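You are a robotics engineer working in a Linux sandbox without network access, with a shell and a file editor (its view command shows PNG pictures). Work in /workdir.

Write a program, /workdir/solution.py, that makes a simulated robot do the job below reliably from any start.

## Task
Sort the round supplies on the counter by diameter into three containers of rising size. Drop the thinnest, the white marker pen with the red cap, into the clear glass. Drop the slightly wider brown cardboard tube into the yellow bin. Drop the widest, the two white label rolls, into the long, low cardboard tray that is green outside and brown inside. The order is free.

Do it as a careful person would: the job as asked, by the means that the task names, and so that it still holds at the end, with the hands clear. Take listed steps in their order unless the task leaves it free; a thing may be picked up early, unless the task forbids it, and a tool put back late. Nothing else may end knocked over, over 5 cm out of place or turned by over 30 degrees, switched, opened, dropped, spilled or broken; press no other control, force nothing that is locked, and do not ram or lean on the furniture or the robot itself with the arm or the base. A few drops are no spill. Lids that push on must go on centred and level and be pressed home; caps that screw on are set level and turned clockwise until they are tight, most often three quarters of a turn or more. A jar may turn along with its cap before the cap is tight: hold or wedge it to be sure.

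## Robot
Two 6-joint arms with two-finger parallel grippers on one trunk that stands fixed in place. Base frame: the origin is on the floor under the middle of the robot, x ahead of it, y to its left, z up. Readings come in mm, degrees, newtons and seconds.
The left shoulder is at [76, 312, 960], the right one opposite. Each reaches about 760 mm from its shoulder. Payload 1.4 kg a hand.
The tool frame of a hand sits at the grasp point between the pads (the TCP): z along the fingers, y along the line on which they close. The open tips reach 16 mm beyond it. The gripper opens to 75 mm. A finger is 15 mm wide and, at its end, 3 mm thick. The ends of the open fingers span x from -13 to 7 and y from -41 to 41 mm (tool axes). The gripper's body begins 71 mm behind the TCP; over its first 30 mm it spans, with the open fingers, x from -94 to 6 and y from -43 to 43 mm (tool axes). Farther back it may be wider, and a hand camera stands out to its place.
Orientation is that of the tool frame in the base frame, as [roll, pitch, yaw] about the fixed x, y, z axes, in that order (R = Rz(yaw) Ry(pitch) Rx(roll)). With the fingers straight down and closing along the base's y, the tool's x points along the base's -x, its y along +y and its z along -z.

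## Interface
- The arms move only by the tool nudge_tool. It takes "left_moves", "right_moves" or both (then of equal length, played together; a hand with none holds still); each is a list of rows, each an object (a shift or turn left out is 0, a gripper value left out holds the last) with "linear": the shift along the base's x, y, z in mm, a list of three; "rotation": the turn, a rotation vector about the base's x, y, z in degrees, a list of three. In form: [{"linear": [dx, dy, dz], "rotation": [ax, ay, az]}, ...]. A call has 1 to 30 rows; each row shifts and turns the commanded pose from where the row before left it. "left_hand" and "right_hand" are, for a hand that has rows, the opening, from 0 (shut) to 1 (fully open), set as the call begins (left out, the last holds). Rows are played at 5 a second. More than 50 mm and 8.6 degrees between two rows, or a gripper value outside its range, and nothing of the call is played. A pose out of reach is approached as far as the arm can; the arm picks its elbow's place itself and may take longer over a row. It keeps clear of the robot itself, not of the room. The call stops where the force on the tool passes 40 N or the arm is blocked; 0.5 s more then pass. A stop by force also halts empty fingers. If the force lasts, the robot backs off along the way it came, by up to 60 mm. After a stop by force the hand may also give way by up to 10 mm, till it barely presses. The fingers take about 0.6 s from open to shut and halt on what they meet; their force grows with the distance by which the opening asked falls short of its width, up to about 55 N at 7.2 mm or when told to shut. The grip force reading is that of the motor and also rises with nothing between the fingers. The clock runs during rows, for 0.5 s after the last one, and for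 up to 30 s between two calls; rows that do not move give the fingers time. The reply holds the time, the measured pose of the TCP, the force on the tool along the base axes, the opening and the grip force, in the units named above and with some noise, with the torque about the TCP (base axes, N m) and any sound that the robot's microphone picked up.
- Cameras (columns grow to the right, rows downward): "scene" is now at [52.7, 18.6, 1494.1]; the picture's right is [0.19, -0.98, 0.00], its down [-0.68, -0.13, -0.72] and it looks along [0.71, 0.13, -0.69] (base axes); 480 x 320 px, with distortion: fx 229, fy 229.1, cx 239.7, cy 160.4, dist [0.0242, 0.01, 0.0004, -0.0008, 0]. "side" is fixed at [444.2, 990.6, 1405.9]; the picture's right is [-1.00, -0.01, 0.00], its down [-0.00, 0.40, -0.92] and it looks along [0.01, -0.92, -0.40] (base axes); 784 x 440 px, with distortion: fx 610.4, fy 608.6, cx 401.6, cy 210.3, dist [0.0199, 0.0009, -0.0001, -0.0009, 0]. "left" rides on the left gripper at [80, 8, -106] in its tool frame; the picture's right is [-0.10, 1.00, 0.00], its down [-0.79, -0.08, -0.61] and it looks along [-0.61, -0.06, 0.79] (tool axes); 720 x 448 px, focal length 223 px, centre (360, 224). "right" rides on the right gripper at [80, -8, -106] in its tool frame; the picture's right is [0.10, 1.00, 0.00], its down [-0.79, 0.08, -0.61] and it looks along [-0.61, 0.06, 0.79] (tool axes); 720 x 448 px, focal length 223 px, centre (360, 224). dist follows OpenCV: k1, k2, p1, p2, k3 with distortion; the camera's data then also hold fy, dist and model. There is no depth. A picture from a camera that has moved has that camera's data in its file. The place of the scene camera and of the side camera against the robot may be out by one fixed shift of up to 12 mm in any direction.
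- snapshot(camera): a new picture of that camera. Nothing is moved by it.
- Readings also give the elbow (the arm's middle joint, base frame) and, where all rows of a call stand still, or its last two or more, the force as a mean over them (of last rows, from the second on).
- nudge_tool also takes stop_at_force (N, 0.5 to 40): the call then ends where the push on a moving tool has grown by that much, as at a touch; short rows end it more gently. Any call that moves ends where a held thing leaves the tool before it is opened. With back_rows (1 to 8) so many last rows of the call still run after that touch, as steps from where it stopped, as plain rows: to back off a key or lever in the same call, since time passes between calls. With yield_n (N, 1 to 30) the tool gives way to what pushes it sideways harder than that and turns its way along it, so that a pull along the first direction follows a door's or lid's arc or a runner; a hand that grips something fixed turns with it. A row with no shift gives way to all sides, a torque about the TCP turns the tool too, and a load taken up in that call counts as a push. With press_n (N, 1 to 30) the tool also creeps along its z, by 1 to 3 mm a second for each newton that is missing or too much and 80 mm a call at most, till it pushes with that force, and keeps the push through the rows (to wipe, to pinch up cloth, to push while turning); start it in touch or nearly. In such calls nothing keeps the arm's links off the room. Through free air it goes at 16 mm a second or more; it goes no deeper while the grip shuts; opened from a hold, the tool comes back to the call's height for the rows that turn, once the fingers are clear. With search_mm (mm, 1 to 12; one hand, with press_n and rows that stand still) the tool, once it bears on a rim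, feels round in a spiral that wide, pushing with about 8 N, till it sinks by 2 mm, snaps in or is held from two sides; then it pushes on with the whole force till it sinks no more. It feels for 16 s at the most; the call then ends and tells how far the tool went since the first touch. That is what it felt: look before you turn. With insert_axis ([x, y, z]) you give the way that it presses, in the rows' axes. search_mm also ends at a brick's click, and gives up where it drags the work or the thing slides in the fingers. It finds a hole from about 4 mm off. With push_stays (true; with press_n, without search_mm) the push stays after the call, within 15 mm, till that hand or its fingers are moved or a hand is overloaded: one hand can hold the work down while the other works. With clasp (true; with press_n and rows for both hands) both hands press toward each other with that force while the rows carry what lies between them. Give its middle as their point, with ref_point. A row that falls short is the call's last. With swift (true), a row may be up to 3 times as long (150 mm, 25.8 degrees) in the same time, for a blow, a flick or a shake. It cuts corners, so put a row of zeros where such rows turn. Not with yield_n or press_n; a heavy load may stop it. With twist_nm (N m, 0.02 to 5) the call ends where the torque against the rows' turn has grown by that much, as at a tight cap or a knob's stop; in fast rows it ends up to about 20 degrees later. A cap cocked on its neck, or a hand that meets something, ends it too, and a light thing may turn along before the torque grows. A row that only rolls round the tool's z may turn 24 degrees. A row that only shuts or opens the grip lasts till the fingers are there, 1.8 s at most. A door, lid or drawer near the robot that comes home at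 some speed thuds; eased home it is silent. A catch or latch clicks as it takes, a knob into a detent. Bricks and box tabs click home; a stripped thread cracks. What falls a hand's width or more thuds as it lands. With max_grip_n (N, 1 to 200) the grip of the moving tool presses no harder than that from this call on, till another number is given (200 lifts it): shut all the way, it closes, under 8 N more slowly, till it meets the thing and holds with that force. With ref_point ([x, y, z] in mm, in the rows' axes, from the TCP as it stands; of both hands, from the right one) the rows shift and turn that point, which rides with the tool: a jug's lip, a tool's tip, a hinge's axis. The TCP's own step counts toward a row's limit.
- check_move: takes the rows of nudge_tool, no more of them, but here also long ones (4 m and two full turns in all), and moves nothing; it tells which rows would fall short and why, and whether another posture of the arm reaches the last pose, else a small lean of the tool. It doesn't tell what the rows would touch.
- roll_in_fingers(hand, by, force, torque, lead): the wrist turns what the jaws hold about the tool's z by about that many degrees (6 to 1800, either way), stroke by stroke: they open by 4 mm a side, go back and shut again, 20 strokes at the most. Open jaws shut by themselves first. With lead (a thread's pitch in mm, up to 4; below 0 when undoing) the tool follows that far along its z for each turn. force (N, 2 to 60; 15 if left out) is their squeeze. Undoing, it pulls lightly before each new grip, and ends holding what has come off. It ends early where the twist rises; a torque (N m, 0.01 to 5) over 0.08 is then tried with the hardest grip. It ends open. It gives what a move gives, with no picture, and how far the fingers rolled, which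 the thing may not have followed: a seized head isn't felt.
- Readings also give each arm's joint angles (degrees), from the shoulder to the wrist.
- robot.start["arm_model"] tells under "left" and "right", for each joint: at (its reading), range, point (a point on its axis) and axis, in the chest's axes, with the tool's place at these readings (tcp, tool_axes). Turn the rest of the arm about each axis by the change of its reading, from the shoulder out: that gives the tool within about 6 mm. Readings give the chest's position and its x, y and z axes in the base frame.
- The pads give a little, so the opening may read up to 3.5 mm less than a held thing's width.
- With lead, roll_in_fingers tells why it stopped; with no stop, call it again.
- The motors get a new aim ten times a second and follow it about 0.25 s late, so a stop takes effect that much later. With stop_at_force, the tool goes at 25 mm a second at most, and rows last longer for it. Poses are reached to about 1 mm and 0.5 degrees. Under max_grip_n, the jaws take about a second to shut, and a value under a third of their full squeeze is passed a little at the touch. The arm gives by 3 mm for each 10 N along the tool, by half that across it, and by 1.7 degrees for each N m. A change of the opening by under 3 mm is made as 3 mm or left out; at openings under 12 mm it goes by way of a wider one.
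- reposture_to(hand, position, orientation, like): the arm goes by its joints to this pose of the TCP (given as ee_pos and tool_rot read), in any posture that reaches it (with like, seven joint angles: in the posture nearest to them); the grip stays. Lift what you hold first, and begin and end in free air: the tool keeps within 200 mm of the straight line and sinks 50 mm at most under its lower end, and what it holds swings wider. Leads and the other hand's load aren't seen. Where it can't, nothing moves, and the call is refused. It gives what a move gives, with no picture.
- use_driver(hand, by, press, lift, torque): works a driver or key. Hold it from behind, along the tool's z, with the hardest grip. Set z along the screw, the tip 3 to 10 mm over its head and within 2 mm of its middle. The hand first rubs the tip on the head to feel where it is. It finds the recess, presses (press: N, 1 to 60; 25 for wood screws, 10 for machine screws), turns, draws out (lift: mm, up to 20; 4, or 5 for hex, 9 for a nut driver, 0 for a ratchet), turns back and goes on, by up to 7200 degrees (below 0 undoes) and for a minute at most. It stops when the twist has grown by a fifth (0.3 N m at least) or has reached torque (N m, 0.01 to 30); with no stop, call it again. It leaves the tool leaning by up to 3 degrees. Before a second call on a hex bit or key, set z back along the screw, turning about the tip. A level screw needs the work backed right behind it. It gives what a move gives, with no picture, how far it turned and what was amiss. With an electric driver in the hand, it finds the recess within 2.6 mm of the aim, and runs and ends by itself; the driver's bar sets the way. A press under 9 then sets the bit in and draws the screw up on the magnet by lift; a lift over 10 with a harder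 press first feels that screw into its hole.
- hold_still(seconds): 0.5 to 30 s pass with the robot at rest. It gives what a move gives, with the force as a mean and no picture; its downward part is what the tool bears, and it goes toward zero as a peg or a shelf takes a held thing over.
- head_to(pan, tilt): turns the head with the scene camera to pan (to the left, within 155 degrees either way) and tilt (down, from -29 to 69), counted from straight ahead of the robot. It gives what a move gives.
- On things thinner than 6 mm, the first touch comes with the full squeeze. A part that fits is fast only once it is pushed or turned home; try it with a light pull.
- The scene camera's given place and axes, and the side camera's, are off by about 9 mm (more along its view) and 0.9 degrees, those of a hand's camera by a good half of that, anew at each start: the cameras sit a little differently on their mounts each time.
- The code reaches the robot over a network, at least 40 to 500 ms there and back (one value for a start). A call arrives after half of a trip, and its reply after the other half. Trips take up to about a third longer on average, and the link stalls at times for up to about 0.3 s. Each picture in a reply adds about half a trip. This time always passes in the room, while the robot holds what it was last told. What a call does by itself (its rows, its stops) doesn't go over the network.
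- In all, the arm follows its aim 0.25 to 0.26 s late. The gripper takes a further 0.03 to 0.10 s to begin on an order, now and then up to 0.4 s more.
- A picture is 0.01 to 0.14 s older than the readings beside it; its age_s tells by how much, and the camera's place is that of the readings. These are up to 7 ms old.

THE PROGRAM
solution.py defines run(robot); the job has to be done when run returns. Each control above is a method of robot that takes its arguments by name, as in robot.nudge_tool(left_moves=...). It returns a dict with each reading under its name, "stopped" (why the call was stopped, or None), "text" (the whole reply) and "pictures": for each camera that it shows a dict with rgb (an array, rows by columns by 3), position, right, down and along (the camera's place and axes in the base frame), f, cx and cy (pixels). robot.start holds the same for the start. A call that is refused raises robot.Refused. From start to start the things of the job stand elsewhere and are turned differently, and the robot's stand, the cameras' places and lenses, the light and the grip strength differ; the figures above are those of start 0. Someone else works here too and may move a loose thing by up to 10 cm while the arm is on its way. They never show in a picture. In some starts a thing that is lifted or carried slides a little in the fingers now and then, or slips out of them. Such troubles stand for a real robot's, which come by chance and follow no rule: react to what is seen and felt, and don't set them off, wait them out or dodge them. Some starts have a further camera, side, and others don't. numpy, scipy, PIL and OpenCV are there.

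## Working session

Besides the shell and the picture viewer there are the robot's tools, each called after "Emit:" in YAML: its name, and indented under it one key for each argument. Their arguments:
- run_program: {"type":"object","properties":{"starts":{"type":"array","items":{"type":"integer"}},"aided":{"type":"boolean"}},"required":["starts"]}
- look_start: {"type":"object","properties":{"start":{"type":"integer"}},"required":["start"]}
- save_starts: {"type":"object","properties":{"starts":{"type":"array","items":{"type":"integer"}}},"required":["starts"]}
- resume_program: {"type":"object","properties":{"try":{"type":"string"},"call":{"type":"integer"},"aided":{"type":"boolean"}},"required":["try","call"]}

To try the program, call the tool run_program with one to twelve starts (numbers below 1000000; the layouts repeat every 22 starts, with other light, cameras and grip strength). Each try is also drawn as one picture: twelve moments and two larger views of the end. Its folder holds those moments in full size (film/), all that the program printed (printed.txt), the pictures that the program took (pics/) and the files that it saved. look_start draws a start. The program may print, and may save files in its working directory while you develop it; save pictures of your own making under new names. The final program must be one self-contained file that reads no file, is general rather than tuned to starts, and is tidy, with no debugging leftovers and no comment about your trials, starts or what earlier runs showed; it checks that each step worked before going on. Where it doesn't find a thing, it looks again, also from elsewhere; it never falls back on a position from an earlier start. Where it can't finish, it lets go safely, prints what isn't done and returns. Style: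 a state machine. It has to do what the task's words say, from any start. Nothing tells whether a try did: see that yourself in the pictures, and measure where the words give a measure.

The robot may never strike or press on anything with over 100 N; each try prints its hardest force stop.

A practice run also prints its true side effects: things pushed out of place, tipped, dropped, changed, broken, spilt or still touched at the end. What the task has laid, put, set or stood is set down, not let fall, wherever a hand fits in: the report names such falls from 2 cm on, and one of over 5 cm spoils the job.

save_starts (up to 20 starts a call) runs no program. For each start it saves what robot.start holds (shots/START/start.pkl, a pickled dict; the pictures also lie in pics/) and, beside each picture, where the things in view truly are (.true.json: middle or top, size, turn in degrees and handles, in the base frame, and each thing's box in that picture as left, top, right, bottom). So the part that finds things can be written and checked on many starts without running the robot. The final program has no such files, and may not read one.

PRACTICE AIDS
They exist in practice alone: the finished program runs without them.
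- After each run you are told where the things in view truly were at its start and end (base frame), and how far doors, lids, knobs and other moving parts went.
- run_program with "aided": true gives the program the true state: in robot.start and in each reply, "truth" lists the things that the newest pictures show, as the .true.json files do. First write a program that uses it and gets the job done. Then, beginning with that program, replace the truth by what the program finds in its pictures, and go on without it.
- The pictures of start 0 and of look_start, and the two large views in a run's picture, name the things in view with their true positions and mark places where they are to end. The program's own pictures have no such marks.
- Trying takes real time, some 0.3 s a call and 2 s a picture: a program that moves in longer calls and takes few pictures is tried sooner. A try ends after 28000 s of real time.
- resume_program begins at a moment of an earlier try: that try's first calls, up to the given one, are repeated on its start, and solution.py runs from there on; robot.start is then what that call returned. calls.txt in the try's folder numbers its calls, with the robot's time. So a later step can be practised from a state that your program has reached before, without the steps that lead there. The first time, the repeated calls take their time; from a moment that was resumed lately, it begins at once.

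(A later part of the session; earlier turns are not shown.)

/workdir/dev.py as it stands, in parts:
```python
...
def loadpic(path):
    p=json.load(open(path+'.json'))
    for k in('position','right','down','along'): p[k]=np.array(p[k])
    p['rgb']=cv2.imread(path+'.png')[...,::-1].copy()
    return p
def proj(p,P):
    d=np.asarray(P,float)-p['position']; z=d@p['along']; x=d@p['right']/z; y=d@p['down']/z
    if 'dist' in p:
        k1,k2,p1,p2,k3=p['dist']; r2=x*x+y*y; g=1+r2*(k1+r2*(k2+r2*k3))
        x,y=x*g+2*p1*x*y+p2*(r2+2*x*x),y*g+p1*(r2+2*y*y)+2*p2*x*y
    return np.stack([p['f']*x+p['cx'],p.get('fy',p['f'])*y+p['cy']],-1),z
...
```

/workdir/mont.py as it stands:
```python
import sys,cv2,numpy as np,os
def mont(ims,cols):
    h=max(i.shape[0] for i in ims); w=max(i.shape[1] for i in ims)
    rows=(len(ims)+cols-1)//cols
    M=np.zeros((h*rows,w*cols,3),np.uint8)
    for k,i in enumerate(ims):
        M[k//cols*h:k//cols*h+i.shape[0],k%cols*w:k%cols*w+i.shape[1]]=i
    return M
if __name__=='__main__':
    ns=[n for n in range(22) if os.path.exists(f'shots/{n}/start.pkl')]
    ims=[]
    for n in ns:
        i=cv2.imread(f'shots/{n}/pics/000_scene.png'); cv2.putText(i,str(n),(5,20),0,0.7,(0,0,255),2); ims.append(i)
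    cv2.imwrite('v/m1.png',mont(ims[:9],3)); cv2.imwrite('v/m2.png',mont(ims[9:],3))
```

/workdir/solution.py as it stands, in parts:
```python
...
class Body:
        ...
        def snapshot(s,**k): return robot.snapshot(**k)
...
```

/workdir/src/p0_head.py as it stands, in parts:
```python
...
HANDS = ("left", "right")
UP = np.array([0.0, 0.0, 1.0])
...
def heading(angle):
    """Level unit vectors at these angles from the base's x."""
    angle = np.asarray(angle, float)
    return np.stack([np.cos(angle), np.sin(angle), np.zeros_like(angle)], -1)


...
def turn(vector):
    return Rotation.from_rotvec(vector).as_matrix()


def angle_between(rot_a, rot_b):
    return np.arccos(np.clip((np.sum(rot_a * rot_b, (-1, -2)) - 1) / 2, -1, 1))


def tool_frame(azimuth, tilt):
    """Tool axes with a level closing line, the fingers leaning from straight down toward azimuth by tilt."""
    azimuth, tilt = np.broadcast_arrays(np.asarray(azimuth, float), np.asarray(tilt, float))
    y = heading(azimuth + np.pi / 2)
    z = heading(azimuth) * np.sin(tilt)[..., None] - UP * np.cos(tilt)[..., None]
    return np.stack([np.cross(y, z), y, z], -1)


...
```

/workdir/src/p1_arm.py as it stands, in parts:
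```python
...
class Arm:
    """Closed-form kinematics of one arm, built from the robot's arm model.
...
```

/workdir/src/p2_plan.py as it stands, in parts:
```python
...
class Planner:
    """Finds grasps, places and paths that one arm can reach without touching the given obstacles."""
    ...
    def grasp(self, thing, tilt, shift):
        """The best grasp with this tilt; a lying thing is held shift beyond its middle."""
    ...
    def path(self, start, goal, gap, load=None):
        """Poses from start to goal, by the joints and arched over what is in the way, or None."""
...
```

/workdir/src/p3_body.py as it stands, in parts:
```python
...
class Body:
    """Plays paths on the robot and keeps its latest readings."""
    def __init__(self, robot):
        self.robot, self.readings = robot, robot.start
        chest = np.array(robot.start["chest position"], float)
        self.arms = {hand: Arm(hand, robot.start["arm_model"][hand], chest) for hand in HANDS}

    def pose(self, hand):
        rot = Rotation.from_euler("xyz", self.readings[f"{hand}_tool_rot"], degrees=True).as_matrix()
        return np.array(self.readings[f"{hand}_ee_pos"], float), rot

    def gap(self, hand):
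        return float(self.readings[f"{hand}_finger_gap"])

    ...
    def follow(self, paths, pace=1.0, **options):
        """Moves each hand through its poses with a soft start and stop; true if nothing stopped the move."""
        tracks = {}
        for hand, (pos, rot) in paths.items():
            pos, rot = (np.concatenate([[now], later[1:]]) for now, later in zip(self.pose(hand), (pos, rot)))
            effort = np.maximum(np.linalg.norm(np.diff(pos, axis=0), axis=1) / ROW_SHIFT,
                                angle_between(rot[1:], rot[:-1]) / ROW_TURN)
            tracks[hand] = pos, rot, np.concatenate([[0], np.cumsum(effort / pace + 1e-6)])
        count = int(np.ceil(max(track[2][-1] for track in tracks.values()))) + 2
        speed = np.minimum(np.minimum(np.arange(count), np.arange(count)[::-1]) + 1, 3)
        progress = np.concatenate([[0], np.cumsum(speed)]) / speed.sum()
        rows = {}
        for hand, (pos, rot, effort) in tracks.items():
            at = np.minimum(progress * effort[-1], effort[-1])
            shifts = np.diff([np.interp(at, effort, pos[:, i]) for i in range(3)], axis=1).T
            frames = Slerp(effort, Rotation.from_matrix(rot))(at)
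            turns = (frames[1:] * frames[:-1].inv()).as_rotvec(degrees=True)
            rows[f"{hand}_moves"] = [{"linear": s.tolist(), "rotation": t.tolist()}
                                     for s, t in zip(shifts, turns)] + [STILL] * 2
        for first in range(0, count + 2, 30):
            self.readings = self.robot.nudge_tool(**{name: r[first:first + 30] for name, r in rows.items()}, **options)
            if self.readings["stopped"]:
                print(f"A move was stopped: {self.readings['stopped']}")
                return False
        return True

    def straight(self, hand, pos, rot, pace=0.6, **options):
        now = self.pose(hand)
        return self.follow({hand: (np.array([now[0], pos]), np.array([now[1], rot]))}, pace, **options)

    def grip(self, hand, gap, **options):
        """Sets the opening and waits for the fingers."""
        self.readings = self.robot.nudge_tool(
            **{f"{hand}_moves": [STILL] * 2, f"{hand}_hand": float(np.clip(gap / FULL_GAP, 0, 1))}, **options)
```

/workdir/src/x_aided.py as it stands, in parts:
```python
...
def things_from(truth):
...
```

Emit:
run_program:
  starts: [0]
  aided: true

```text
start 0: the program ran to its end; ended at 53 s after 29 calls; force stops 0; side effects: none; picture: runs/006_start0/film.png
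truly, at the start (base frame, mm): marker pen middle [548.0, 331.0, 869.0], turned 165.0 degrees; water glass middle [640.0, 154.0, 906.0], turned -169.0 degrees; spent label core middle [437.0, 35.0, 887.0], turned 108.0 degrees; returns bin middle [640.0, -10.0, 902.0], turned -90.0 degrees; label roll middle [453.0, -154.0, 887.0], turned 60.0 degrees; lip balm tray top [605.0, -286.0, 862.0], turned -89.0 degrees; label roll middle [453.0, -44.0, 887.0], turned -15.0 degrees; lip balm tray middle [605.0, -286.0, 890.0], turned -89.0 degrees; cash box key middle [722.0, -480.0, 946.0], turned to 0.0 degrees (shut 0.0, open 90.0); top supply chest drawer middle [744.0, -370.0, 744.0], slid to 0.0 (shut 0.0, open 615.0); stock card middle [820.0, -280.0, 860.0], turned -90.0 degrees; mint lip balm middle [750.0, 655.0, 877.0], turned -85.0 degrees; lemon swirl lid middle [750.0, 540.0, 883.0], turned -90.0 degrees; cash box middle [790.0, -480.0, 897.0], turned -90.0 degrees; cash box lid middle [787.0, -480.0, 950.0], turned to -0.0 degrees (shut 0.0, open 105.0); mint swirl lid middle [750.0, 465.0, 883.0], turned -90.0 degrees
truly, at the end (base frame, mm): marker pen middle [548.0, 331.0, 869.0], turned 165.0 degrees; water glass middle [640.0, 154.0, 906.0], turned -169.0 degrees; spent label core middle [437.0, 35.0, 887.0], turned 108.0 degrees; returns bin middle [640.0, -10.0, 902.0], turned -90.0 degrees; label roll middle [453.0, -154.0, 887.0], turned 60.0 degrees; lip balm tray top [605.0, -286.0, 862.0], turned -89.0 degrees; label roll middle [453.0, -44.0, 887.0], turned -15.0 degrees; lip balm tray middle [605.0, -286.0, 890.0], turned -89.0 degrees; clear key middle [706.0, 200.0, 898.0], slid to -0.0 (shut 0.0, open 3.0); void key middle [706.0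, 260.0, 898.0], slid to -0.0 (shut 0.0, open 3.0); price checker switch middle [706.0, 338.0, 899.0], turned to 12.0 degrees (shut -12.0, open 12.0); cash box key middle [722.0, -480.0, 946.0], turned to 0.0 degrees (shut 0.0, open 90.0); top supply chest drawer middle [744.0, -370.0, 744.0], slid to 0.0 (shut 0.0, open 615.0); print key middle [799.0, -35.0, 933.0], slid to -0.0 (shut 0.0, open 3.0); mint swirl lid middle [750.0, 465.0, 883.0], turned -90.0 degrees; mint lip balm tester middle [750.0, 465.0, 866.0], turned -90.0 degrees
truly, parts that move: cash box key turns from 0 (shut) to 90 (open) degrees: 0 at the start, 0 to 0 on the way, 0 at the end; top supply chest drawer slides from 0 (shut) to 615 (open) mm: 0 at the start, 0 to 0 on the way, 0 at the end; cash box lid turns from 0 (shut) to 105 (open) degrees: -0 at the start, -0 to -0 on the way, -0 at the end; price checker switch turns from -12 (shut) to 12 (open) degrees: 12 at the start, 12 to 12 on the way, 12 at the end; clear key slides from 0 (shut) to 3 (open) mm: -0 at the start, -0 to -0 on the way, -0 at the end; void key slides from 0 (shut) to 3 (open) mm: -0 at the start, -0 to -0 on the way, -0 at the end; print key slides from 0 (shut) to 3 (open) mm: -0 at the start, -0 to -0 on the way, -0 at the end
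  up 2.5 meas-goal [ 0.9 -1.  -5.6] meas-cmd [ 0.9 -1.  -5.6] [-0.1  0.8  0.3] [1.5, 0.5, -2.0]
  arr 6.2 meas-goal [-0.1  1.   1.1] meas-cmd [ 0.8  0.  -4.5] [ 0.1  0.9 -0.1] [3.2, -0.3, 0.6]
  out[0, 60, 0] 8.3 meas-goal [-0.4 -1.4  2.6] meas-cmd [ 0.4 -1.4 -1.9] [0.3 0.8 0. ] [3.4, -0.8, 2.4]
  back 10.4 meas-goal [-5.   4.3  1.2] meas-cmd [-4.6  2.9 -0.7] [-0.1  0.4 -0.4] [-4.3, 1.0, -2.4]
  out[0, -60, 0] 12.7 meas-goal [ 2.8 -0.7  2.1] meas-cmd [-1.8  2.2  1.4] [-0.2 -0.2 -0.3] [-4.1, 2.2, -3.5]
  back 14.8 meas-goal [ 3.3 -2.9 -4.5] meas-cmd [ 1.5 -0.7 -3.1] [0.1 0.5 0.4] [4.4, -2.0, 1.8]
  out[0, 0, 50] 17.1 meas-goal [-1.8  0.8  1.1] meas-cmd [-0.3  0.1 -2. ] [-0.1  0.1  0.4] [-2.9, 0.2, -2.7]
  back 19.2 meas-goal [ 1.1 -0.5 -1.4] meas-cmd [ 0.8 -0.4 -3.4] [-0.   0.6  0.3] [4.0, -0.9, 1.0]
  out[0, 0, -40] 21.4 meas-goal [-0.6  0.   0.3] meas-cmd [ 0.2 -0.4 -3.1] [-0.   0.7  0.2] [4.3, -0.9, 2.2]
  back 23.2 meas-goal [-0.2  0.  -3.1] meas-cmd [-0.  -0.4 -6.2] [-0.   0.7  0.1] [-0.7, 0.1, -2.1]
  out[30, 0, 0] 25.9 meas-goal [-1.7  0.2  7.3] meas-cmd [-1.7 -0.2  1.1] [-0.  -0.2  0.4] [-4.3, 0.0, -2.2]
  back 28.2 meas-goal [ 1.8  3.  -3.9] meas-cmd [ 0.1  2.8 -2.8] [0.2 0.4 0.1] [5.2, -1.2, 2.7]
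  out[-60, 0, 0] 31.3 meas-goal [ 2.1 -2.2  2.7] meas-cmd [ 2.2  0.6 -0.1] [ 0.   0.1 -0.3] [4.2, -0.4, 1.2]
  back 34.2 meas-goal [-3.7 -1.3  1.6] meas-cmd [-1.5 -0.7  1.5] [ 0.1 -0.1  0.1] [-4.5, -0.5, -2.4]
  out[0, 60, 0] 37.4 meas-goal [ 2.4  0.2 -3.7] meas-cmd [ 0.9 -0.5 -2.2] [0.  0.4 0.4] [4.3, -0.8, 0.6]
  back 40.3 meas-goal [-0.7  2.   3.2] meas-cmd [0.2 1.5 1. ] [-0.2 -0.1 -0.2] [-3.7, 1.8, -3.1]
  out[0, -60, 0] 43.4 meas-goal [ 0.4 -0.2  1.1] meas-cmd [0.6 1.3 2.1] [-0.2 -0.3 -0.6] [-5.0, 2.3, -3.1]
  back 46.3 meas-goal [ 0.  -1.9 -6. ] meas-cmd [ 0.6 -0.6 -3.9] [0.2 0.8 0.2] [3.6, -1.9, 1.0]
  out[0, 0, 50] 49.4 meas-goal [-1.6  0.1  4.6] meas-cmd [-1.  -0.5  0.7] [ 0.2 -0.2  0.4] [-4.2, 0.5, -3.3]
  back 52.3 meas-goal [ 1.1 -1.  -0.2] meas-cmd [ 0.1 -1.5  0.5] [0.2 0.3 0.2] [1.1, -1.4, 1.8]
```

```bash
cd /workdir; cat > t_play.py <<'E'
from dev import *
from scipy.optimize import least_squares
from scipy.spatial.transform import Rotation
np.set_printoptions(suppress=True,precision=2)
fs=sorted(glob.glob('runs/006_start0/pics/*_left.png'))[1:]
P=[loadpic(f[:-4]) for f in fs]
g=[cv2.cvtColor(p['rgb'],cv2.COLOR_RGB2GRAY) for p in P]
mask=np.zeros_like(g[0]); mask[:190]=255; mask[:,:150]=255; mask[:,590:]=255
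pts=cv2.goodFeaturesToTrack(g[0],400,0.02,6,mask=mask)
def rays(p,uv):
    d=p['along']+np.outer((uv[:,0]-p['cx'])/p['f'],p['right'])+np.outer((uv[:,1]-p['cy'])/p['f'],p['down']); return d
d=rays(P[0],pts[:,0]); s=(880-P[0]['position'][2])/d[:,2]
X=P[0]['position']+d*s[:,None]
ok=(s>0)&(X[:,0]<850)&(X[:,0]>420)&(abs(X[:,1])<700)
for p,gi in zip(P,g):
    q,st,_=cv2.calcOpticalFlowPyrLK(g[0],gi,pts,None,winSize=(15,15),maxLevel=3)
    m=ok&(st[:,0]>0)
    def res(x):
        R=Rotation.from_rotvec(x[3:]/1000).as_matrix()
        pp=dict(p,position=p['position']+x[:3],right=R@p['right'],down=R@p['down'],along=R@p['along'])
        return (proj(pp,X[m])[0]-q[m,0]).ravel()
    r=least_squares(res,np.zeros(6),loss='soft_l1',f_scale=0.3)
    tgt=np.array([560,190,880.])
    eff=r.x[:3]+np.cross(r.x[3:]/1000,tgt-p['position'])
    print(p['position'],'corr',r.x[:3],np.degrees(r.x[3:]/1000),'eff',eff,'rms',np.median(abs(r.fun)).round(2),m.sum())
cv2.imwrite('v/a.png',P[0]['rgb'][...,::-1])
E
python3 t_play.py
```

```text
[ 350.9  234.7 1062.2] corr [0.01 0.05 0.01] [-0.01  0.   -0.  ] eff [0.01 0.03 0.01] rms 0.0 159
[ 359.1  224.9 1058.9] corr [-1.92 -2.42  1.49] [0.08 0.08 0.05] eff [-2.14 -2.02  1.16] rms 0.43 155
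[ 357.6  228.8 1061.5] corr [-1.22 -1.54  0.57] [-0.04  0.01  0.09] eff [-1.17 -1.33  0.57] rms 0.38 148
[ 355.9  229.4 1058.3] corr [-1.35 -1.78  1.02] [0.11 0.04 0.02] eff [-1.48 -1.35  0.79] rms 0.22 151
[ 358.4  232.7 1059.1] corr [-0.75 -1.26 -0.28] [0.17 0.02 0.24] eff [-0.63  0.1  -0.47] rms 0.24 155
[ 351.8  227.2 1062.7] corr [-0.84 -0.94  2.18] [-0.1   0.14 -0.16] eff [-1.4  -1.83  1.72] rms 0.33 158
[ 355.1  232.9 1063.8] corr [-0.13 -0.03 -0.09] [-0.09 -0.02  0.16] eff [0.06 0.26 0.05] rms 0.25 157
[ 355.9  225.4 1057.8] corr [-1.2  -2.13  2.36] [ 0.1   0.2  -0.11] eff [-1.88 -2.2   1.59] rms 0.28 155
[ 357.6  228.7 1062.6] corr [-1.29 -1.55  0.56] [-0.07  0.01 -0.01] eff [-1.34 -1.81  0.55] rms 0.34 146
```

```bash
cd /workdir; python3 - <<'E'
import re
s=open('src/p3_body.py').read()
s=s.replace('''        self.arms = {hand: Arm(hand, robot.start["arm_model"][hand], chest) for hand in HANDS}
''','''        self.arms = {hand: Arm(hand, robot.start["arm_model"][hand], chest) for hand in HANDS}
        self.aim = {hand: self.pose(hand) for hand in HANDS}
''')
s=s.replace('''zip(self.pose(hand), (pos, rot)))''','''zip(self.aim[hand], (pos, rot)))
            self.aim[hand] = pos[-1], rot[-1]''')
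s=s.replace('''                print(f"A move was stopped: {self.readings['stopped']}")
''','''                print(f"A move was stopped: {self.readings['stopped']}")
                self.aim.update({hand: self.pose(hand) for hand in paths})
''')
s=s.replace('''    def grip(self''','''    def settle(self, hand, pos, rot, within=1.5):
        """Takes out what joint friction has left between the hand and this pose."""
        for _ in range(3):
            now, aim = self.pose(hand), self.aim[hand]
            if np.linalg.norm(pos - now[0]) < within and angle_between(rot, now[1]) < 0.012 * within:
                break
            if not self.straight(hand, aim[0] + 0.8 * (pos - now[0]), rot @ now[1].T @ aim[1]):
                return False
        return True

    def grip(self''')
open('src/p3_body.py','w').write(s)
E
cat > src/x2.py <<'E'
def run(robot):
    B=Body(robot); rad=np.radians
    np.set_printoptions(suppress=True,precision=1)
    B.follow({h:(np.array([B.pose(h)[0],B.pose(h)[0]*[1,1,0]+[0,0,985]]),np.array([B.pose(h)[1],tool_frame(0,rad(10))])) for h in HANDS},0.6)
    W=things_from(robot.start['truth']); h='right'
    th=max([w for w in W if w.kind=='roll'],key=lambda w:w.centre[1])
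    P=Planner(B.arms[h],[w for w in W if w is not th])
    g=P.grasp(th,rad(40),0)
    B.follow({h:P.path(B.pose(h),(g.pos+g.way_out,g.rot),75)})
    B.straight(h,g.pos,g.rot,0.3); B.settle(h,g.pos,g.rot)
    def show(tag):
        r=robot.snapshot(camera=h); p,R=B.pose(h)
        t=min([t for t in r['truth'] if t['name']=='label roll'],key=lambda t:np.linalg.norm(t['centre']-p))
        print(tag,p,'base',t['centre']-p,'tool',R.T@(t['centre']-p),t['tilt'],B.gap(h),B.readings[h+'_joint angles'])
    show('at'); B.grip(h,0,max_grip_n=25); show('grip')
    B.straight(h,g.pos+g.way_out,g.rot); show('lift')
    for x,y,z,az,t in ((450,-100,1010,27,40),(500,-300,1010,0,40),(450,-450,1010,-20,40),(500,-300,1010,0,40),(580,-300,1000,0,40),(500,-50,1010,30,40),(500,-300,1010,0,40),(500,-300,1100,0,60),(600,-200,1050,0,90),(450,-250,1000,40,30)):
        goal=(np.array([x,y,z],float),tool_frame(rad(az),rad(t)))
        B.follow({h:P.path(B.pose(h),goal,60)}); show(f'{az},{t}')
    B.follow({h:P.path(B.pose(h),(g.pos+g.way_out,g.rot),60)}); show('back')
    B.straight(h,g.pos,g.rot,0.3); show('down');B.grip(h,75); B.straight(h,g.pos+g.way_out,g.rot)
E
sed -n '1,/^def run/p' src/x_aided.py | head -n -1 > src/x_truth.py
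cat src/p0_head.py src/p1_arm.py src/p2_plan.py src/p3_body.py src/x_truth.py src/x2.py > solution.py
```

```text
(no output)
```

Emit:
run_program:
  starts: [0,4]
  aided: true

```text
start 0: the program ran to its end; ended at 61 s after 37 calls; force stops 0; side effects: none; picture: runs/007_start0/film.png
truly, at the start (base frame, mm): marker pen middle [548.0, 331.0, 869.0], turned 165.0 degrees; water glass middle [640.0, 154.0, 906.0], turned -169.0 degrees; spent label core middle [437.0, 35.0, 887.0], turned 108.0 degrees; returns bin middle [640.0, -10.0, 902.0], turned -90.0 degrees; label roll middle [453.0, -154.0, 887.0], turned 60.0 degrees; lip balm tray top [605.0, -286.0, 862.0], turned -89.0 degrees; label roll middle [453.0, -44.0, 887.0], turned -15.0 degrees; lip balm tray middle [605.0, -286.0, 890.0], turned -89.0 degrees; cash box key middle [722.0, -480.0, 946.0], turned to 0.0 degrees (shut 0.0, open 90.0); top supply chest drawer middle [744.0, -370.0, 744.0], slid to 0.0 (shut 0.0, open 615.0); stock card middle [820.0, -280.0, 860.0], turned -90.0 degrees; mint lip balm middle [750.0, 655.0, 877.0], turned -85.0 degrees; lemon swirl lid middle [750.0, 540.0, 883.0], turned -90.0 degrees; cash box middle [790.0, -480.0, 897.0], turned -90.0 degrees; cash box lid middle [787.0, -480.0, 950.0], turned to -0.0 degrees (shut 0.0, open 105.0); mint swirl lid middle [750.0, 465.0, 883.0], turned -90.0 degrees
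truly, at the end (base frame, mm): marker pen middle [548.0, 331.0, 869.0], turned 165.0 degrees; water glass middle [640.0, 154.0, 906.0], turned -169.0 degrees; spent label core middle [437.0, 35.0, 887.0], turned 108.0 degrees; returns bin middle [640.0, -10.0, 902.0], turned -90.0 degrees; label roll middle [453.0, -154.0, 887.0], turned 60.0 degrees; lip balm tray top [605.0, -286.0, 862.0], turned -89.0 degrees; label roll middle [457.0, -53.0, 887.0], turned -15.0 degrees; lip balm tray middle [605.0, -286.0, 890.0], turned -89.0 degrees; print key middle [799.0, -35.0, 933.0], slid to -0.0 (shut 0.0, open 3.0); clear key middle [706.0, 200.0, 898.0], slid to -0.0 (shut 0.0, open 3.0); void key middle [706.0, 260.0, 898.0], slid to -0.0 (shut 0.0, open 3.0); label printer middle [860.0, 0.0, 895.0], turned -90.0 degrees; mint lip balm middle [750.0, 655.0, 877.0], turned -85.0 degrees; lemon swirl lid middle [750.0, 540.0, 883.0], turned -90.0 degrees; stock card middle [820.0, -280.0, 860.0], turned -90.0 degrees; price checker switch middle [706.0, 338.0, 899.0], turned to 12.0 degrees (shut -12.0, open 12.0)
truly, parts that move: cash box key turns from 0 (shut) to 90 (open) degrees: 0 at the start, 0 to 0 on the way, 0 at the end; top supply chest drawer slides from 0 (shut) to 615 (open) mm: 0 at the start, 0 to 0 on the way, 0 at the end; cash box lid turns from 0 (shut) to 105 (open) degrees: -0 at the start, -0 to -0 on the way, -0 at the end; price checker switch turns from -12 (shut) to 12 (open) degrees: 12 at the start, 12 to 12 on the way, 12 at the end; print key slides from 0 (shut) to 3 (open) mm: -0 at the start, -0 to -0 on the way, -0 at the end; clear key slides from 0 (shut) to 3 (open) mm: -0 at the start, -0 to -0 on the way, -0 at the end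; void key slides from 0 (shut) to 3 (open) mm: -0 at the start, -0 to -0 on the way, -0 at the end; right counter cupboard door turns from 0 (shut) to 108 (open) degrees: 0 at the start, 0 to 0 on the way, 0 at the end
at [452.9 -45.8 893.5] base [ 0.1  1.8 -6.5] tool [3.3 1.5 5.7] 0 75.0 [32.9, 21.5, 0.0, 105.4, 13.5, 89.9, -0.2]
grip [452.7 -45.3 894.2] base [ 2.3 -4.7 -7.2] tool [ 5.1 -5.2  5.1] 0 58.3 [32.9, 21.5, 0.0, 105.1, 13.9, 89.7, -0.3]
lift [450.8 -45.9 949. ] base [ 3.2 -5.1 -8. ] tool [ 5.  -6.   6.2] 2 58.3 [33.0, 19.0, 0.0, 94.7, 28.6, 89.7, -0.3]
27,40 [ 449.4 -100.1  998.4] base [ 2.6 -3.9 -7.4] tool [ 4.2 -4.7  6.1] 1 58.3 [27.1, 11.2, 0.0, 93.6, 37.0, 89.8, -0.3]
0,40 [ 496.7 -297.8 1000. ] base [ 1.3  0.8 -8. ] tool [3.9 0.8 7.1] 2 58.3 [0.3, 11.1, 0.0, 93.3, 37.5, 89.9, -0.3]
-20,40 [ 449.7 -447.5 1003.9] base [ 2.3  3.5 -8.9] tool [4.8 4.1 7.6] 2 58.3 [-20.8, 6.5, 0.0, 97.9, 37.2, 89.6, -0.8]
0,40 [ 495.5 -300.7 1006. ] base [ 1.5 -1.3 -7. ] tool [ 3.2 -1.3  6.4] 1 58.3 [-0.1, 10.3, 0.0, 93.2, 37.7, 89.8, -0.2]
0,40 [ 578.2 -301.5  997.2] base [ 1.8 -0.5 -7.2] tool [ 3.2 -0.5  6.7] 1 58.3 [-0.2, 29.2, 0.0, 69.8, 41.8, 89.7, -0.2]
30,40 [501.2 -52.3 999.4] base [ 3.8 -4.7 -8.4] tool [ 4.4 -6.   7.2] 2 58.3 [29.1, 27.2, 0.0, 71.8, 42.8, 89.4, -0.3]
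0,40 [ 501.3 -300.  1002.6] base [ 1.7  0.  -7.6] tool [3.4 0.  7. ] 1 58.3 [0.0, 11.9, 0.0, 91.8, 38.0, 89.8, -0.4]
0,60 [ 500.3 -299.3 1089.1] base [  3.7  -0.7 -10.1] tool [ 6.6 -0.7  8.5] 18 58.3 [0.1, -2.2, 0.0, 99.0, 25.4, 89.9, -0.1]
0,90 [ 601.  -201.4 1046.1] base [  7.   -1.6 -11.1] tool [10.9 -1.5  7.3] 49 58.3 [14.7, 15.7, 0.0, 115.8, -39.8, 104.7, 0.0]
40,30 [ 449.9 -250.8  992.1] base [ 1.1  0.8 -6.1] tool [ 1.7 -0.2  6. ] 12 58.3 [3.4, 12.9, 0.0, 88.6, 55.1, 73.0, -32.5]
back [451.  -50.2 963.3] base [ 4.  -5.8 -7.3] tool [ 4.5 -7.   5.8] 1 58.3 [32.5, 17.1, 0.0, 94.5, 29.6, 89.4, -0.8]
down [452.9 -46.2 895.2] base [ 4.1 -5.8 -7.2] tool [ 4.4 -7.1  5.7] 0 58.3 [32.8, 21.5, 0.0, 104.9, 14.3, 89.6, -0.6]

start 4: the program ran to its end; ended at 57 s after 37 calls; force stops 0; side effects: none; picture: runs/007_start4/film.png
truly, at the start (base frame, mm): marker pen middle [588.0, 249.0, 869.0], turned 172.0 degrees; water glass middle [630.0, 146.0, 906.0], turned 163.0 degrees; spent label core middle [466.0, 98.0, 887.0], turned 35.0 degrees; returns bin middle [640.0, -10.0, 902.0], turned -90.0 degrees; label roll middle [460.0, -205.0, 887.0], turned -48.0 degrees; lip balm tray top [610.0, -280.0, 862.0], turned -90.0 degrees; label roll middle [490.0, -48.0, 887.0], turned 11.0 degrees; lip balm tray middle [610.0, -280.0, 890.0], turned -90.0 degrees; price checker switch middle [706.0, 338.0, 899.0], turned to 12.0 degrees (shut -12.0, open 12.0); void key middle [706.0, 260.0, 898.0], slid to -0.0 (shut 0.0, open 3.0); clear key middle [706.0, 200.0, 898.0], slid to -0.0 (shut 0.0, open 3.0); cash box key middle [722.0, -480.0, 946.0], turned to 0.0 degrees (shut 0.0, open 90.0); top supply chest drawer middle [744.0, -370.0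, 744.0], slid to 0.0 (shut 0.0, open 615.0); mint swirl lid middle [750.0, 465.0, 883.0], turned -90.0 degrees; mint lip balm tester middle [750.0, 465.0, 866.0], turned -90.0 degrees; left counter cupboard door middle [479.0, 349.0, 491.0], turned to 0.0 degrees (shut 0.0, open 108.0)
truly, at the end (base frame, mm): marker pen middle [588.0, 249.0, 869.0], turned 172.0 degrees; water glass middle [630.0, 146.0, 906.0], turned 163.0 degrees; spent label core middle [466.0, 98.0, 887.0], turned 35.0 degrees; returns bin middle [640.0, -10.0, 902.0], turned -90.0 degrees; label roll middle [460.0, -205.0, 887.0], turned -48.0 degrees; lip balm tray top [610.0, -280.0, 862.0], turned -90.0 degrees; label roll middle [488.0, -37.0, 887.0], turned 7.0 degrees; lip balm tray middle [610.0, -280.0, 890.0], turned -90.0 degrees; print key middle [799.0, -35.0, 933.0], slid to -0.0 (shut 0.0, open 3.0); price checker switch middle [706.0, 338.0, 899.0], turned to 12.0 degrees (shut -12.0, open 12.0); void key middle [706.0, 260.0, 898.0], slid to -0.0 (shut 0.0, open 3.0); clear key middle [706.0, 200.0, 898.0], slid to -0.0 (shut 0.0, open 3.0); label printer middle [860.0, 0.0, 895.0], turned -90.0 degrees; mint swirl lid middle [750.0, 465.0, 883.0], turned -90.0 degrees; mint lip balm tester middle [750.0, 465.0, 866.0], turned -90.0 degrees; label printer lid middle [898.0, 0.0, 950.0], turned to -0.0 degrees (shut 0.0, open 110.0)
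truly, parts that move: price checker switch turns from -12 (shut) to 12 (open) degrees: 12 at the start, 12 to 12 on the way, 12 at the end; void key slides from 0 (shut) to 3 (open) mm: -0 at the start, -0 to -0 on the way, -0 at the end; clear key slides from 0 (shut) to 3 (open) mm: -0 at the start, -0 to -0 on the way, -0 at the end; cash box key turns from 0 (shut) to 90 (open) degrees: 0 at the start, 0 to 0 on the way, 0 at the end; top supply chest drawer slides from 0 (shut) to 615 (open) mm: 0 at the start, 0 to 0 on the way, 0 at the end; left counter cupboard door turns from 0 (shut) to 108 (open) degrees: 0 at the start, 0 to 0 on the way, 0 at the end; cash box lid turns from 0 (shut) to 105 (open) degrees: -0 at the start, -0 to -0 on the way, -0 at the end; print key slides from 0 (shut) to 3 (open) mm: -0 at the start, -0 to -0 on the way, -0 at the end
at [485.9 -49.5 884.9] base [3.1 4.5 2.1] tool [-4.6  3.5  1. ] 0 75.0 [32.9, 28.5, 0.0, 96.6, 17.1, 100.9, 13.8]
grip [485.4 -50.  885.1] base [ 2.6 12.   1.9] tool [-5.6 10.9  2.1] 0 58.5 [33.0, 28.4, 0.0, 96.6, 17.2, 101.1, 13.8]
lift [486.2 -50.9 948.3] base [ 0.8 12.9  0.7] tool [-3.8 12.2  1.9] 2 58.5 [32.8, 26.1, 0.0, 84.5, 33.2, 101.0, 13.7]
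27,40 [ 448.9  -99.1 1002.6] base [ 1.1 14.1  3.4] tool [-7.9 12.1  1.9] 1 58.5 [27.4, 11.0, 0.0, 93.1, 37.4, 90.4, 0.4]
0,40 [ 494.9 -298.7  998.1] base [ 5.1 -0.3  3.9] tool [-6.4 -0.3  0.1] 2 58.5 [0.4, 10.9, 0.0, 93.9, 37.3, 90.6, 0.4]
-20,40 [ 447.8 -448.9 1002.2] base [  4.2 -12.1   4.8] tool [-9.3 -9.9  1.3] 1 58.5 [-21.2, 6.2, 0.0, 98.6, 36.8, 89.4, -0.7]
0,40 [ 491.7 -301.1 1001.8] base [ 5.3 -1.9  4.2] tool [-6.8 -1.9 -0. ] 1 58.5 [-0.1, 9.8, 0.0, 94.6, 37.3, 89.9, -0.3]
0,40 [ 574.  -300.7  994. ] base [ 7.  -0.3  3. ] tool [-7.3 -0.3  2. ] 1 58.5 [-0.1, 28.8, 0.0, 70.9, 41.8, 90.0, 0.0]
30,40 [500.4 -53.6 998.6] base [ 1.6 13.6  1.4] tool [-7.3 11.   4. ] 1 57.7 [29.0, 26.7, 0.0, 72.8, 42.2, 89.2, -0.7]
0,40 [ 496.2 -298.5 1001.3] base [ 5.8 -0.5  3.7] tool [-6.8 -0.5  0.6] 1 57.7 [0.3, 11.1, 0.0, 92.9, 38.0, 90.4, 0.2]
0,60 [ 498.3 -298.6 1089.6] base [ 3.7  0.6 15.4] tool [-15.    0.6  -5.1] 20 57.7 [0.3, -2.6, 0.0, 99.3, 25.5, 90.2, 0.2]
0,90 [ 598.5 -202.2 1045.3] base [-5.5 -1.8 27.7] tool [-27.5  -1.9  -6.5] 50 57.7 [14.6, 15.1, 0.0, 116.2, -39.1, 104.4, 0.2]
40,30 [ 447.4 -249.6  989.4] base [ 3.6  5.6 -3.4] tool [-4.   1.9  6. ] 11 57.7 [3.6, 12.8, 0.0, 89.3, 55.0, 73.0, -32.5]
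back [484.3 -52.4 959.8] base [ 1.7 12.4  1.2] tool [-4.7 11.5  2.1] 2 57.7 [32.7, 24.6, 0.0, 84.4, 34.0, 100.6, 13.2]
down [485.9 -50.6 894.8] base [ 2.1 12.6  2.2] tool [-5.6 11.6  1.7] 2 57.7 [32.8, 27.6, 0.0, 95.5, 19.0, 100.7, 13.3]
```

```bash
cd /workdir; python3 - <<'E'
from dev import *
from mont import mont
ims=[]
for s in(0,4):
    fs=sorted(glob.glob(f'runs/007_start{s}/pics/*_right.png'))
    for i in(1,2,5,11): ims.append(cv2.imread(fs[i])[40:400,160:560])
cv2.imwrite('v/a.png',mont(ims,4))
E
```

```text
(no output)
```

View /workdir/v/a.png

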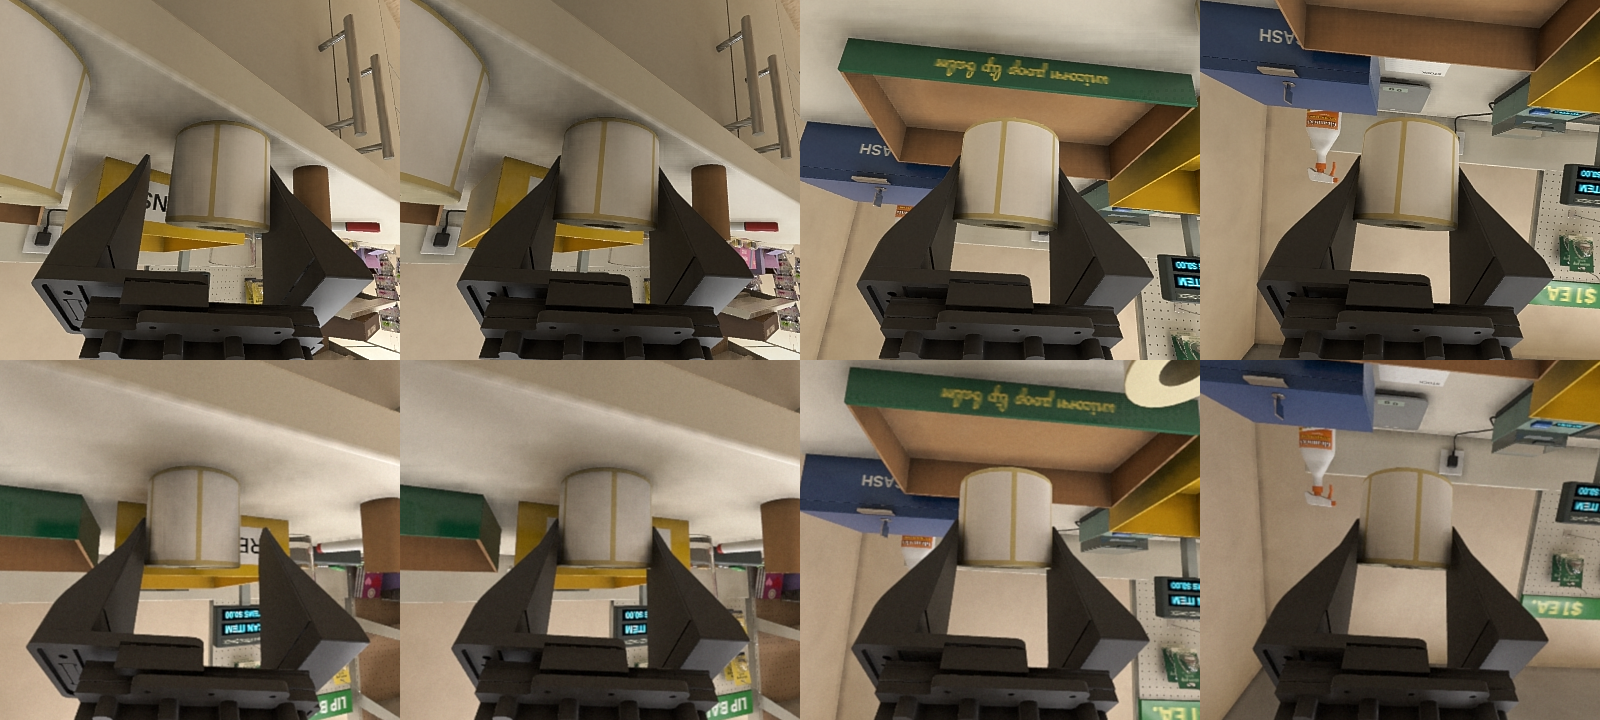

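```bash
cd /workdir; python3 - <<'E'
import re,numpy as np
from lib import *
np.set_printoptions(suppress=True,precision=1)
for s in(0,4):
    A=[];b=[]
    for l in open(f'runs/007_start{s}/printed.txt'):
        m=re.match(r'(-?\d+),(\d+) \[(.*?)\] base \[(.*?)\]',l)
        if not m: continue
        R=tool_frame(np.radians(float(m[1])),np.radians(float(m[2])))
        A.append(np.hstack([R,np.eye(3)])); b.append(np.array(m[4].split(),float))
    A=np.vstack(A);b=np.concatenate(b); x=np.linalg.lstsq(A,b,rcond=None)[0]
    print(s,'in tool',x[:3],'shift',x[3:],'res',(A@x-b).std())
E
python3 - <<'E'
import sys; sys.path.insert(0,'/workdir')
import os; os.chdir('/workdir')
from dev import *
for n in (0,4,22,26,44,1,23):
    if os.path.exists(f'shots/{n}/start.pkl'):
        s=pickle.load(open(f'shots/{n}/start.pkl','rb')); print(n,s['left_ee_pos'],s['right_ee_pos'],s['pictures']['scene']['position'],s['head pan, tilt'])
E
```

```text
0 in tool [ 6.5 -0.6 -0.6] shift [ 7.1  0.5 -4.1] res 1.2153381158896546
4 in tool [-20.4  -0.1  17.7] shift [-21.3  -1.6   4.3] res 2.461013884068885
0 [327.6, 534.3, 893.1] [398.3, -300.1, 885.7] [  52.7   18.6 1494.1] [10.7, 43.5]
4 [397.5, 300.6, 892.8] [400.9, -297.5, 887.5] [  50.3    4.9 1487.9] [2.9, 47.1]
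22 [327.1, 535.1, 892.8] [397.9, -297.5, 883.9] [  45.3   15.3 1482.7] [9.5, 50.2]
26 [397.3, 300.8, 892.8] [401.8, -301.0, 889.9] [  51.8  -13.9 1491.5] [-8.1, 45.0]
1 [330.1, 533.5, 887.2] [398.1, -296.7, 884.4] [  51.6  -13.6 1491.1] [-7.9, 45.3]
23 [396.6, 302.6, 885.1] [398.1, -303.3, 884.2] [  57.   -17.8 1501.3] [-9.8, 39.5]
```

```bash
cd /workdir; cat > src/x2.py <<'E'
def run(robot):
    B=Body(robot); rad=np.radians; LOG=[]
    np.set_printoptions(suppress=True,precision=1)
    B.follow({h:(np.array([B.pose(h)[0],B.pose(h)[0]*[1,1,0]+[0,0,985]]),np.array([B.pose(h)[1],tool_frame(0,rad(10))])) for h in HANDS},0.6)
    W=things_from(robot.start['truth'])
    for h,k,name in(('right','roll','label roll'),('left','tube','spent label core')):
        sg=B.arms[h].side; home=B.pose(h)
        th=min([w for w in W if w.kind==k],key=lambda w:w.centre[1])
        P=Planner(B.arms[h],[w for w in W if w is not th])
        g=P.grasp(th,rad(35),0)
        B.follow({h:P.path(B.pose(h),(g.pos+g.way_out,g.rot),75)})
        B.straight(h,g.pos,g.rot,0.3)
        def show(tag):
            r=robot.snapshot(camera=h); p,R=B.pose(h)
            t=min([t for t in r['truth'] if t['name']==name],key=lambda t:np.linalg.norm(t['centre']-p))
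            LOG.append(dict(tag=tag,hand=h,p=p.tolist(),R=R.tolist(),t=t,q=B.readings[h+'_joint angles'],gap=B.gap(h),cam={k:v.tolist() for k,v in r['pictures'][h].items() if k in('position','right','down','along')}))
        show('at'); B.grip(h,0,max_grip_n=25 if k=='roll' else 12); show('grip')
        B.straight(h,g.pos+g.way_out,g.rot); show('lift')
        for r,yaw,z,az,t,roll in ((400,0,1000,0,15,0),(400,0,1000,0,15,60),(400,0,1000,0,15,-60),(300,0,1020,0,15,0),(450,0,1020,0,45,0),(600,0,1020,0,50,0),(450,0,1150,0,60,0),(450,-25,1050,0,45,0),(450,25,1050,0,45,0),(450,0,1050,60,55,0),(450,0,1050,-60,55,0),(550,0,1100,0,90,0),(650,0,1100,0,90,0),(400,0,1000,0,15,0)):
            goal=(B.arms[h].base+heading(rad(yaw))*r+UP*z,tool_frame(rad(az+yaw),rad(t))@turn([0,0,rad(roll)]))
            B.follow({h:P.path(B.pose(h),goal,60)}); show(f'{r},{yaw},{z},{az},{t},{roll}')
        B.follow({h:P.path(B.pose(h),(g.pos+g.way_out,g.rot),60)}); show('back')
        B.straight(h,g.pos,g.rot,0.3); B.grip(h,75); B.straight(h,g.pos+g.way_out,g.rot)
        B.follow({h:P.path(B.pose(h),home,60)})
    json.dump(dict(log=LOG,start={k:v for k,v in robot.start.items() if k not in('pictures','truth')}),open('log.json','w'))
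E
cat src/p0_head.py src/p1_arm.py src/p2_plan.py src/p3_body.py src/x_truth.py src/x2.py > solution.py
```

```text
(no output)
```

Emit:
run_program:
  starts: [4]
  aided: true

```text
start 4: the program ran to its end; ended at 150 s after 83 calls; force stops 0; side effects: none; picture: runs/008_start4/film.png
truly, at the start (base frame, mm): marker pen middle [588.0, 249.0, 869.0], turned 172.0 degrees; water glass middle [630.0, 146.0, 906.0], turned 163.0 degrees; spent label core middle [466.0, 98.0, 887.0], turned 35.0 degrees; returns bin middle [640.0, -10.0, 902.0], turned -90.0 degrees; label roll middle [460.0, -205.0, 887.0], turned -48.0 degrees; lip balm tray top [610.0, -280.0, 862.0], turned -90.0 degrees; label roll middle [490.0, -48.0, 887.0], turned 11.0 degrees; lip balm tray middle [610.0, -280.0, 890.0], turned -90.0 degrees; price checker switch middle [706.0, 338.0, 899.0], turned to 12.0 degrees (shut -12.0, open 12.0); void key middle [706.0, 260.0, 898.0], slid to -0.0 (shut 0.0, open 3.0); clear key middle [706.0, 200.0, 898.0], slid to -0.0 (shut 0.0, open 3.0); cash box key middle [722.0, -480.0, 946.0], turned to 0.0 degrees (shut 0.0, open 90.0); top supply chest drawer middle [744.0, -370.0, 744.0], slid to 0.0 (shut 0.0, open 615.0); mint swirl lid middle [750.0, 465.0, 883.0], turned -90.0 degrees; mint lip balm tester middle [750.0, 465.0, 866.0], turned -90.0 degrees; left counter cupboard door middle [479.0, 349.0, 491.0], turned to 0.0 degrees (shut 0.0, open 108.0)
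truly, at the end (base frame, mm): marker pen middle [588.0, 249.0, 869.0], turned 172.0 degrees; water glass middle [630.0, 146.0, 906.0], turned 163.0 degrees; spent label core middle [462.0, 101.0, 887.0], turned 28.0 degrees; returns bin middle [640.0, -10.0, 902.0], turned -90.0 degrees; label roll middle [462.0, -204.0, 887.0], turned -50.0 degrees; lip balm tray top [610.0, -280.0, 862.0], turned -90.0 degrees; label roll middle [490.0, -48.0, 887.0], turned 11.0 degrees; lip balm tray middle [610.0, -280.0, 890.0], turned -90.0 degrees; price checker switch middle [706.0, 338.0, 899.0], turned to 12.0 degrees (shut -12.0, open 12.0); void key middle [706.0, 260.0, 898.0], slid to -0.0 (shut 0.0, open 3.0); clear key middle [706.0, 200.0, 898.0], slid to -0.0 (shut 0.0, open 3.0); cash box key middle [722.0, -480.0, 946.0], turned to 0.0 degrees (shut 0.0, open 90.0); mint swirl lid middle [750.0, 465.0, 883.0], turned -90.0 degrees; mint lip balm tester middle [750.0, 465.0, 866.0], turned -90.0 degrees; top supply chest drawer middle [744.0, -370.0, 744.0], slid to 0.0 (shut 0.0, open 615.0); cash box lid middle [787.0, -480.0, 950.0], turned to -0.0 degrees (shut 0.0, open 105.0)
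truly, parts that move: price checker switch turns from -12 (shut) to 12 (open) degrees: 12 at the start, 12 to 12 on the way, 12 at the end; void key slides from 0 (shut) to 3 (open) mm: -0 at the start, -0 to -0 on the way, -0 at the end; clear key slides from 0 (shut) to 3 (open) mm: -0 at the start, -0 to -0 on the way, -0 at the end; cash box key turns from 0 (shut) to 90 (open) degrees: 0 at the start, 0 to 0 on the way, 0 at the end; top supply chest drawer slides from 0 (shut) to 615 (open) mm: 0 at the start, 0 to 0 on the way, 0 at the end; left counter cupboard door turns from 0 (shut) to 108 (open) degrees: 0 at the start, 0 to 0 on the way, 0 at the end; cash box lid turns from 0 (shut) to 105 (open) degrees: -0 at the start, -0 to -0 on the way, -0 at the end; print key slides from 0 (shut) to 3 (open) mm: -0 at the start, -0 to -0 on the way, -0 at the end
```

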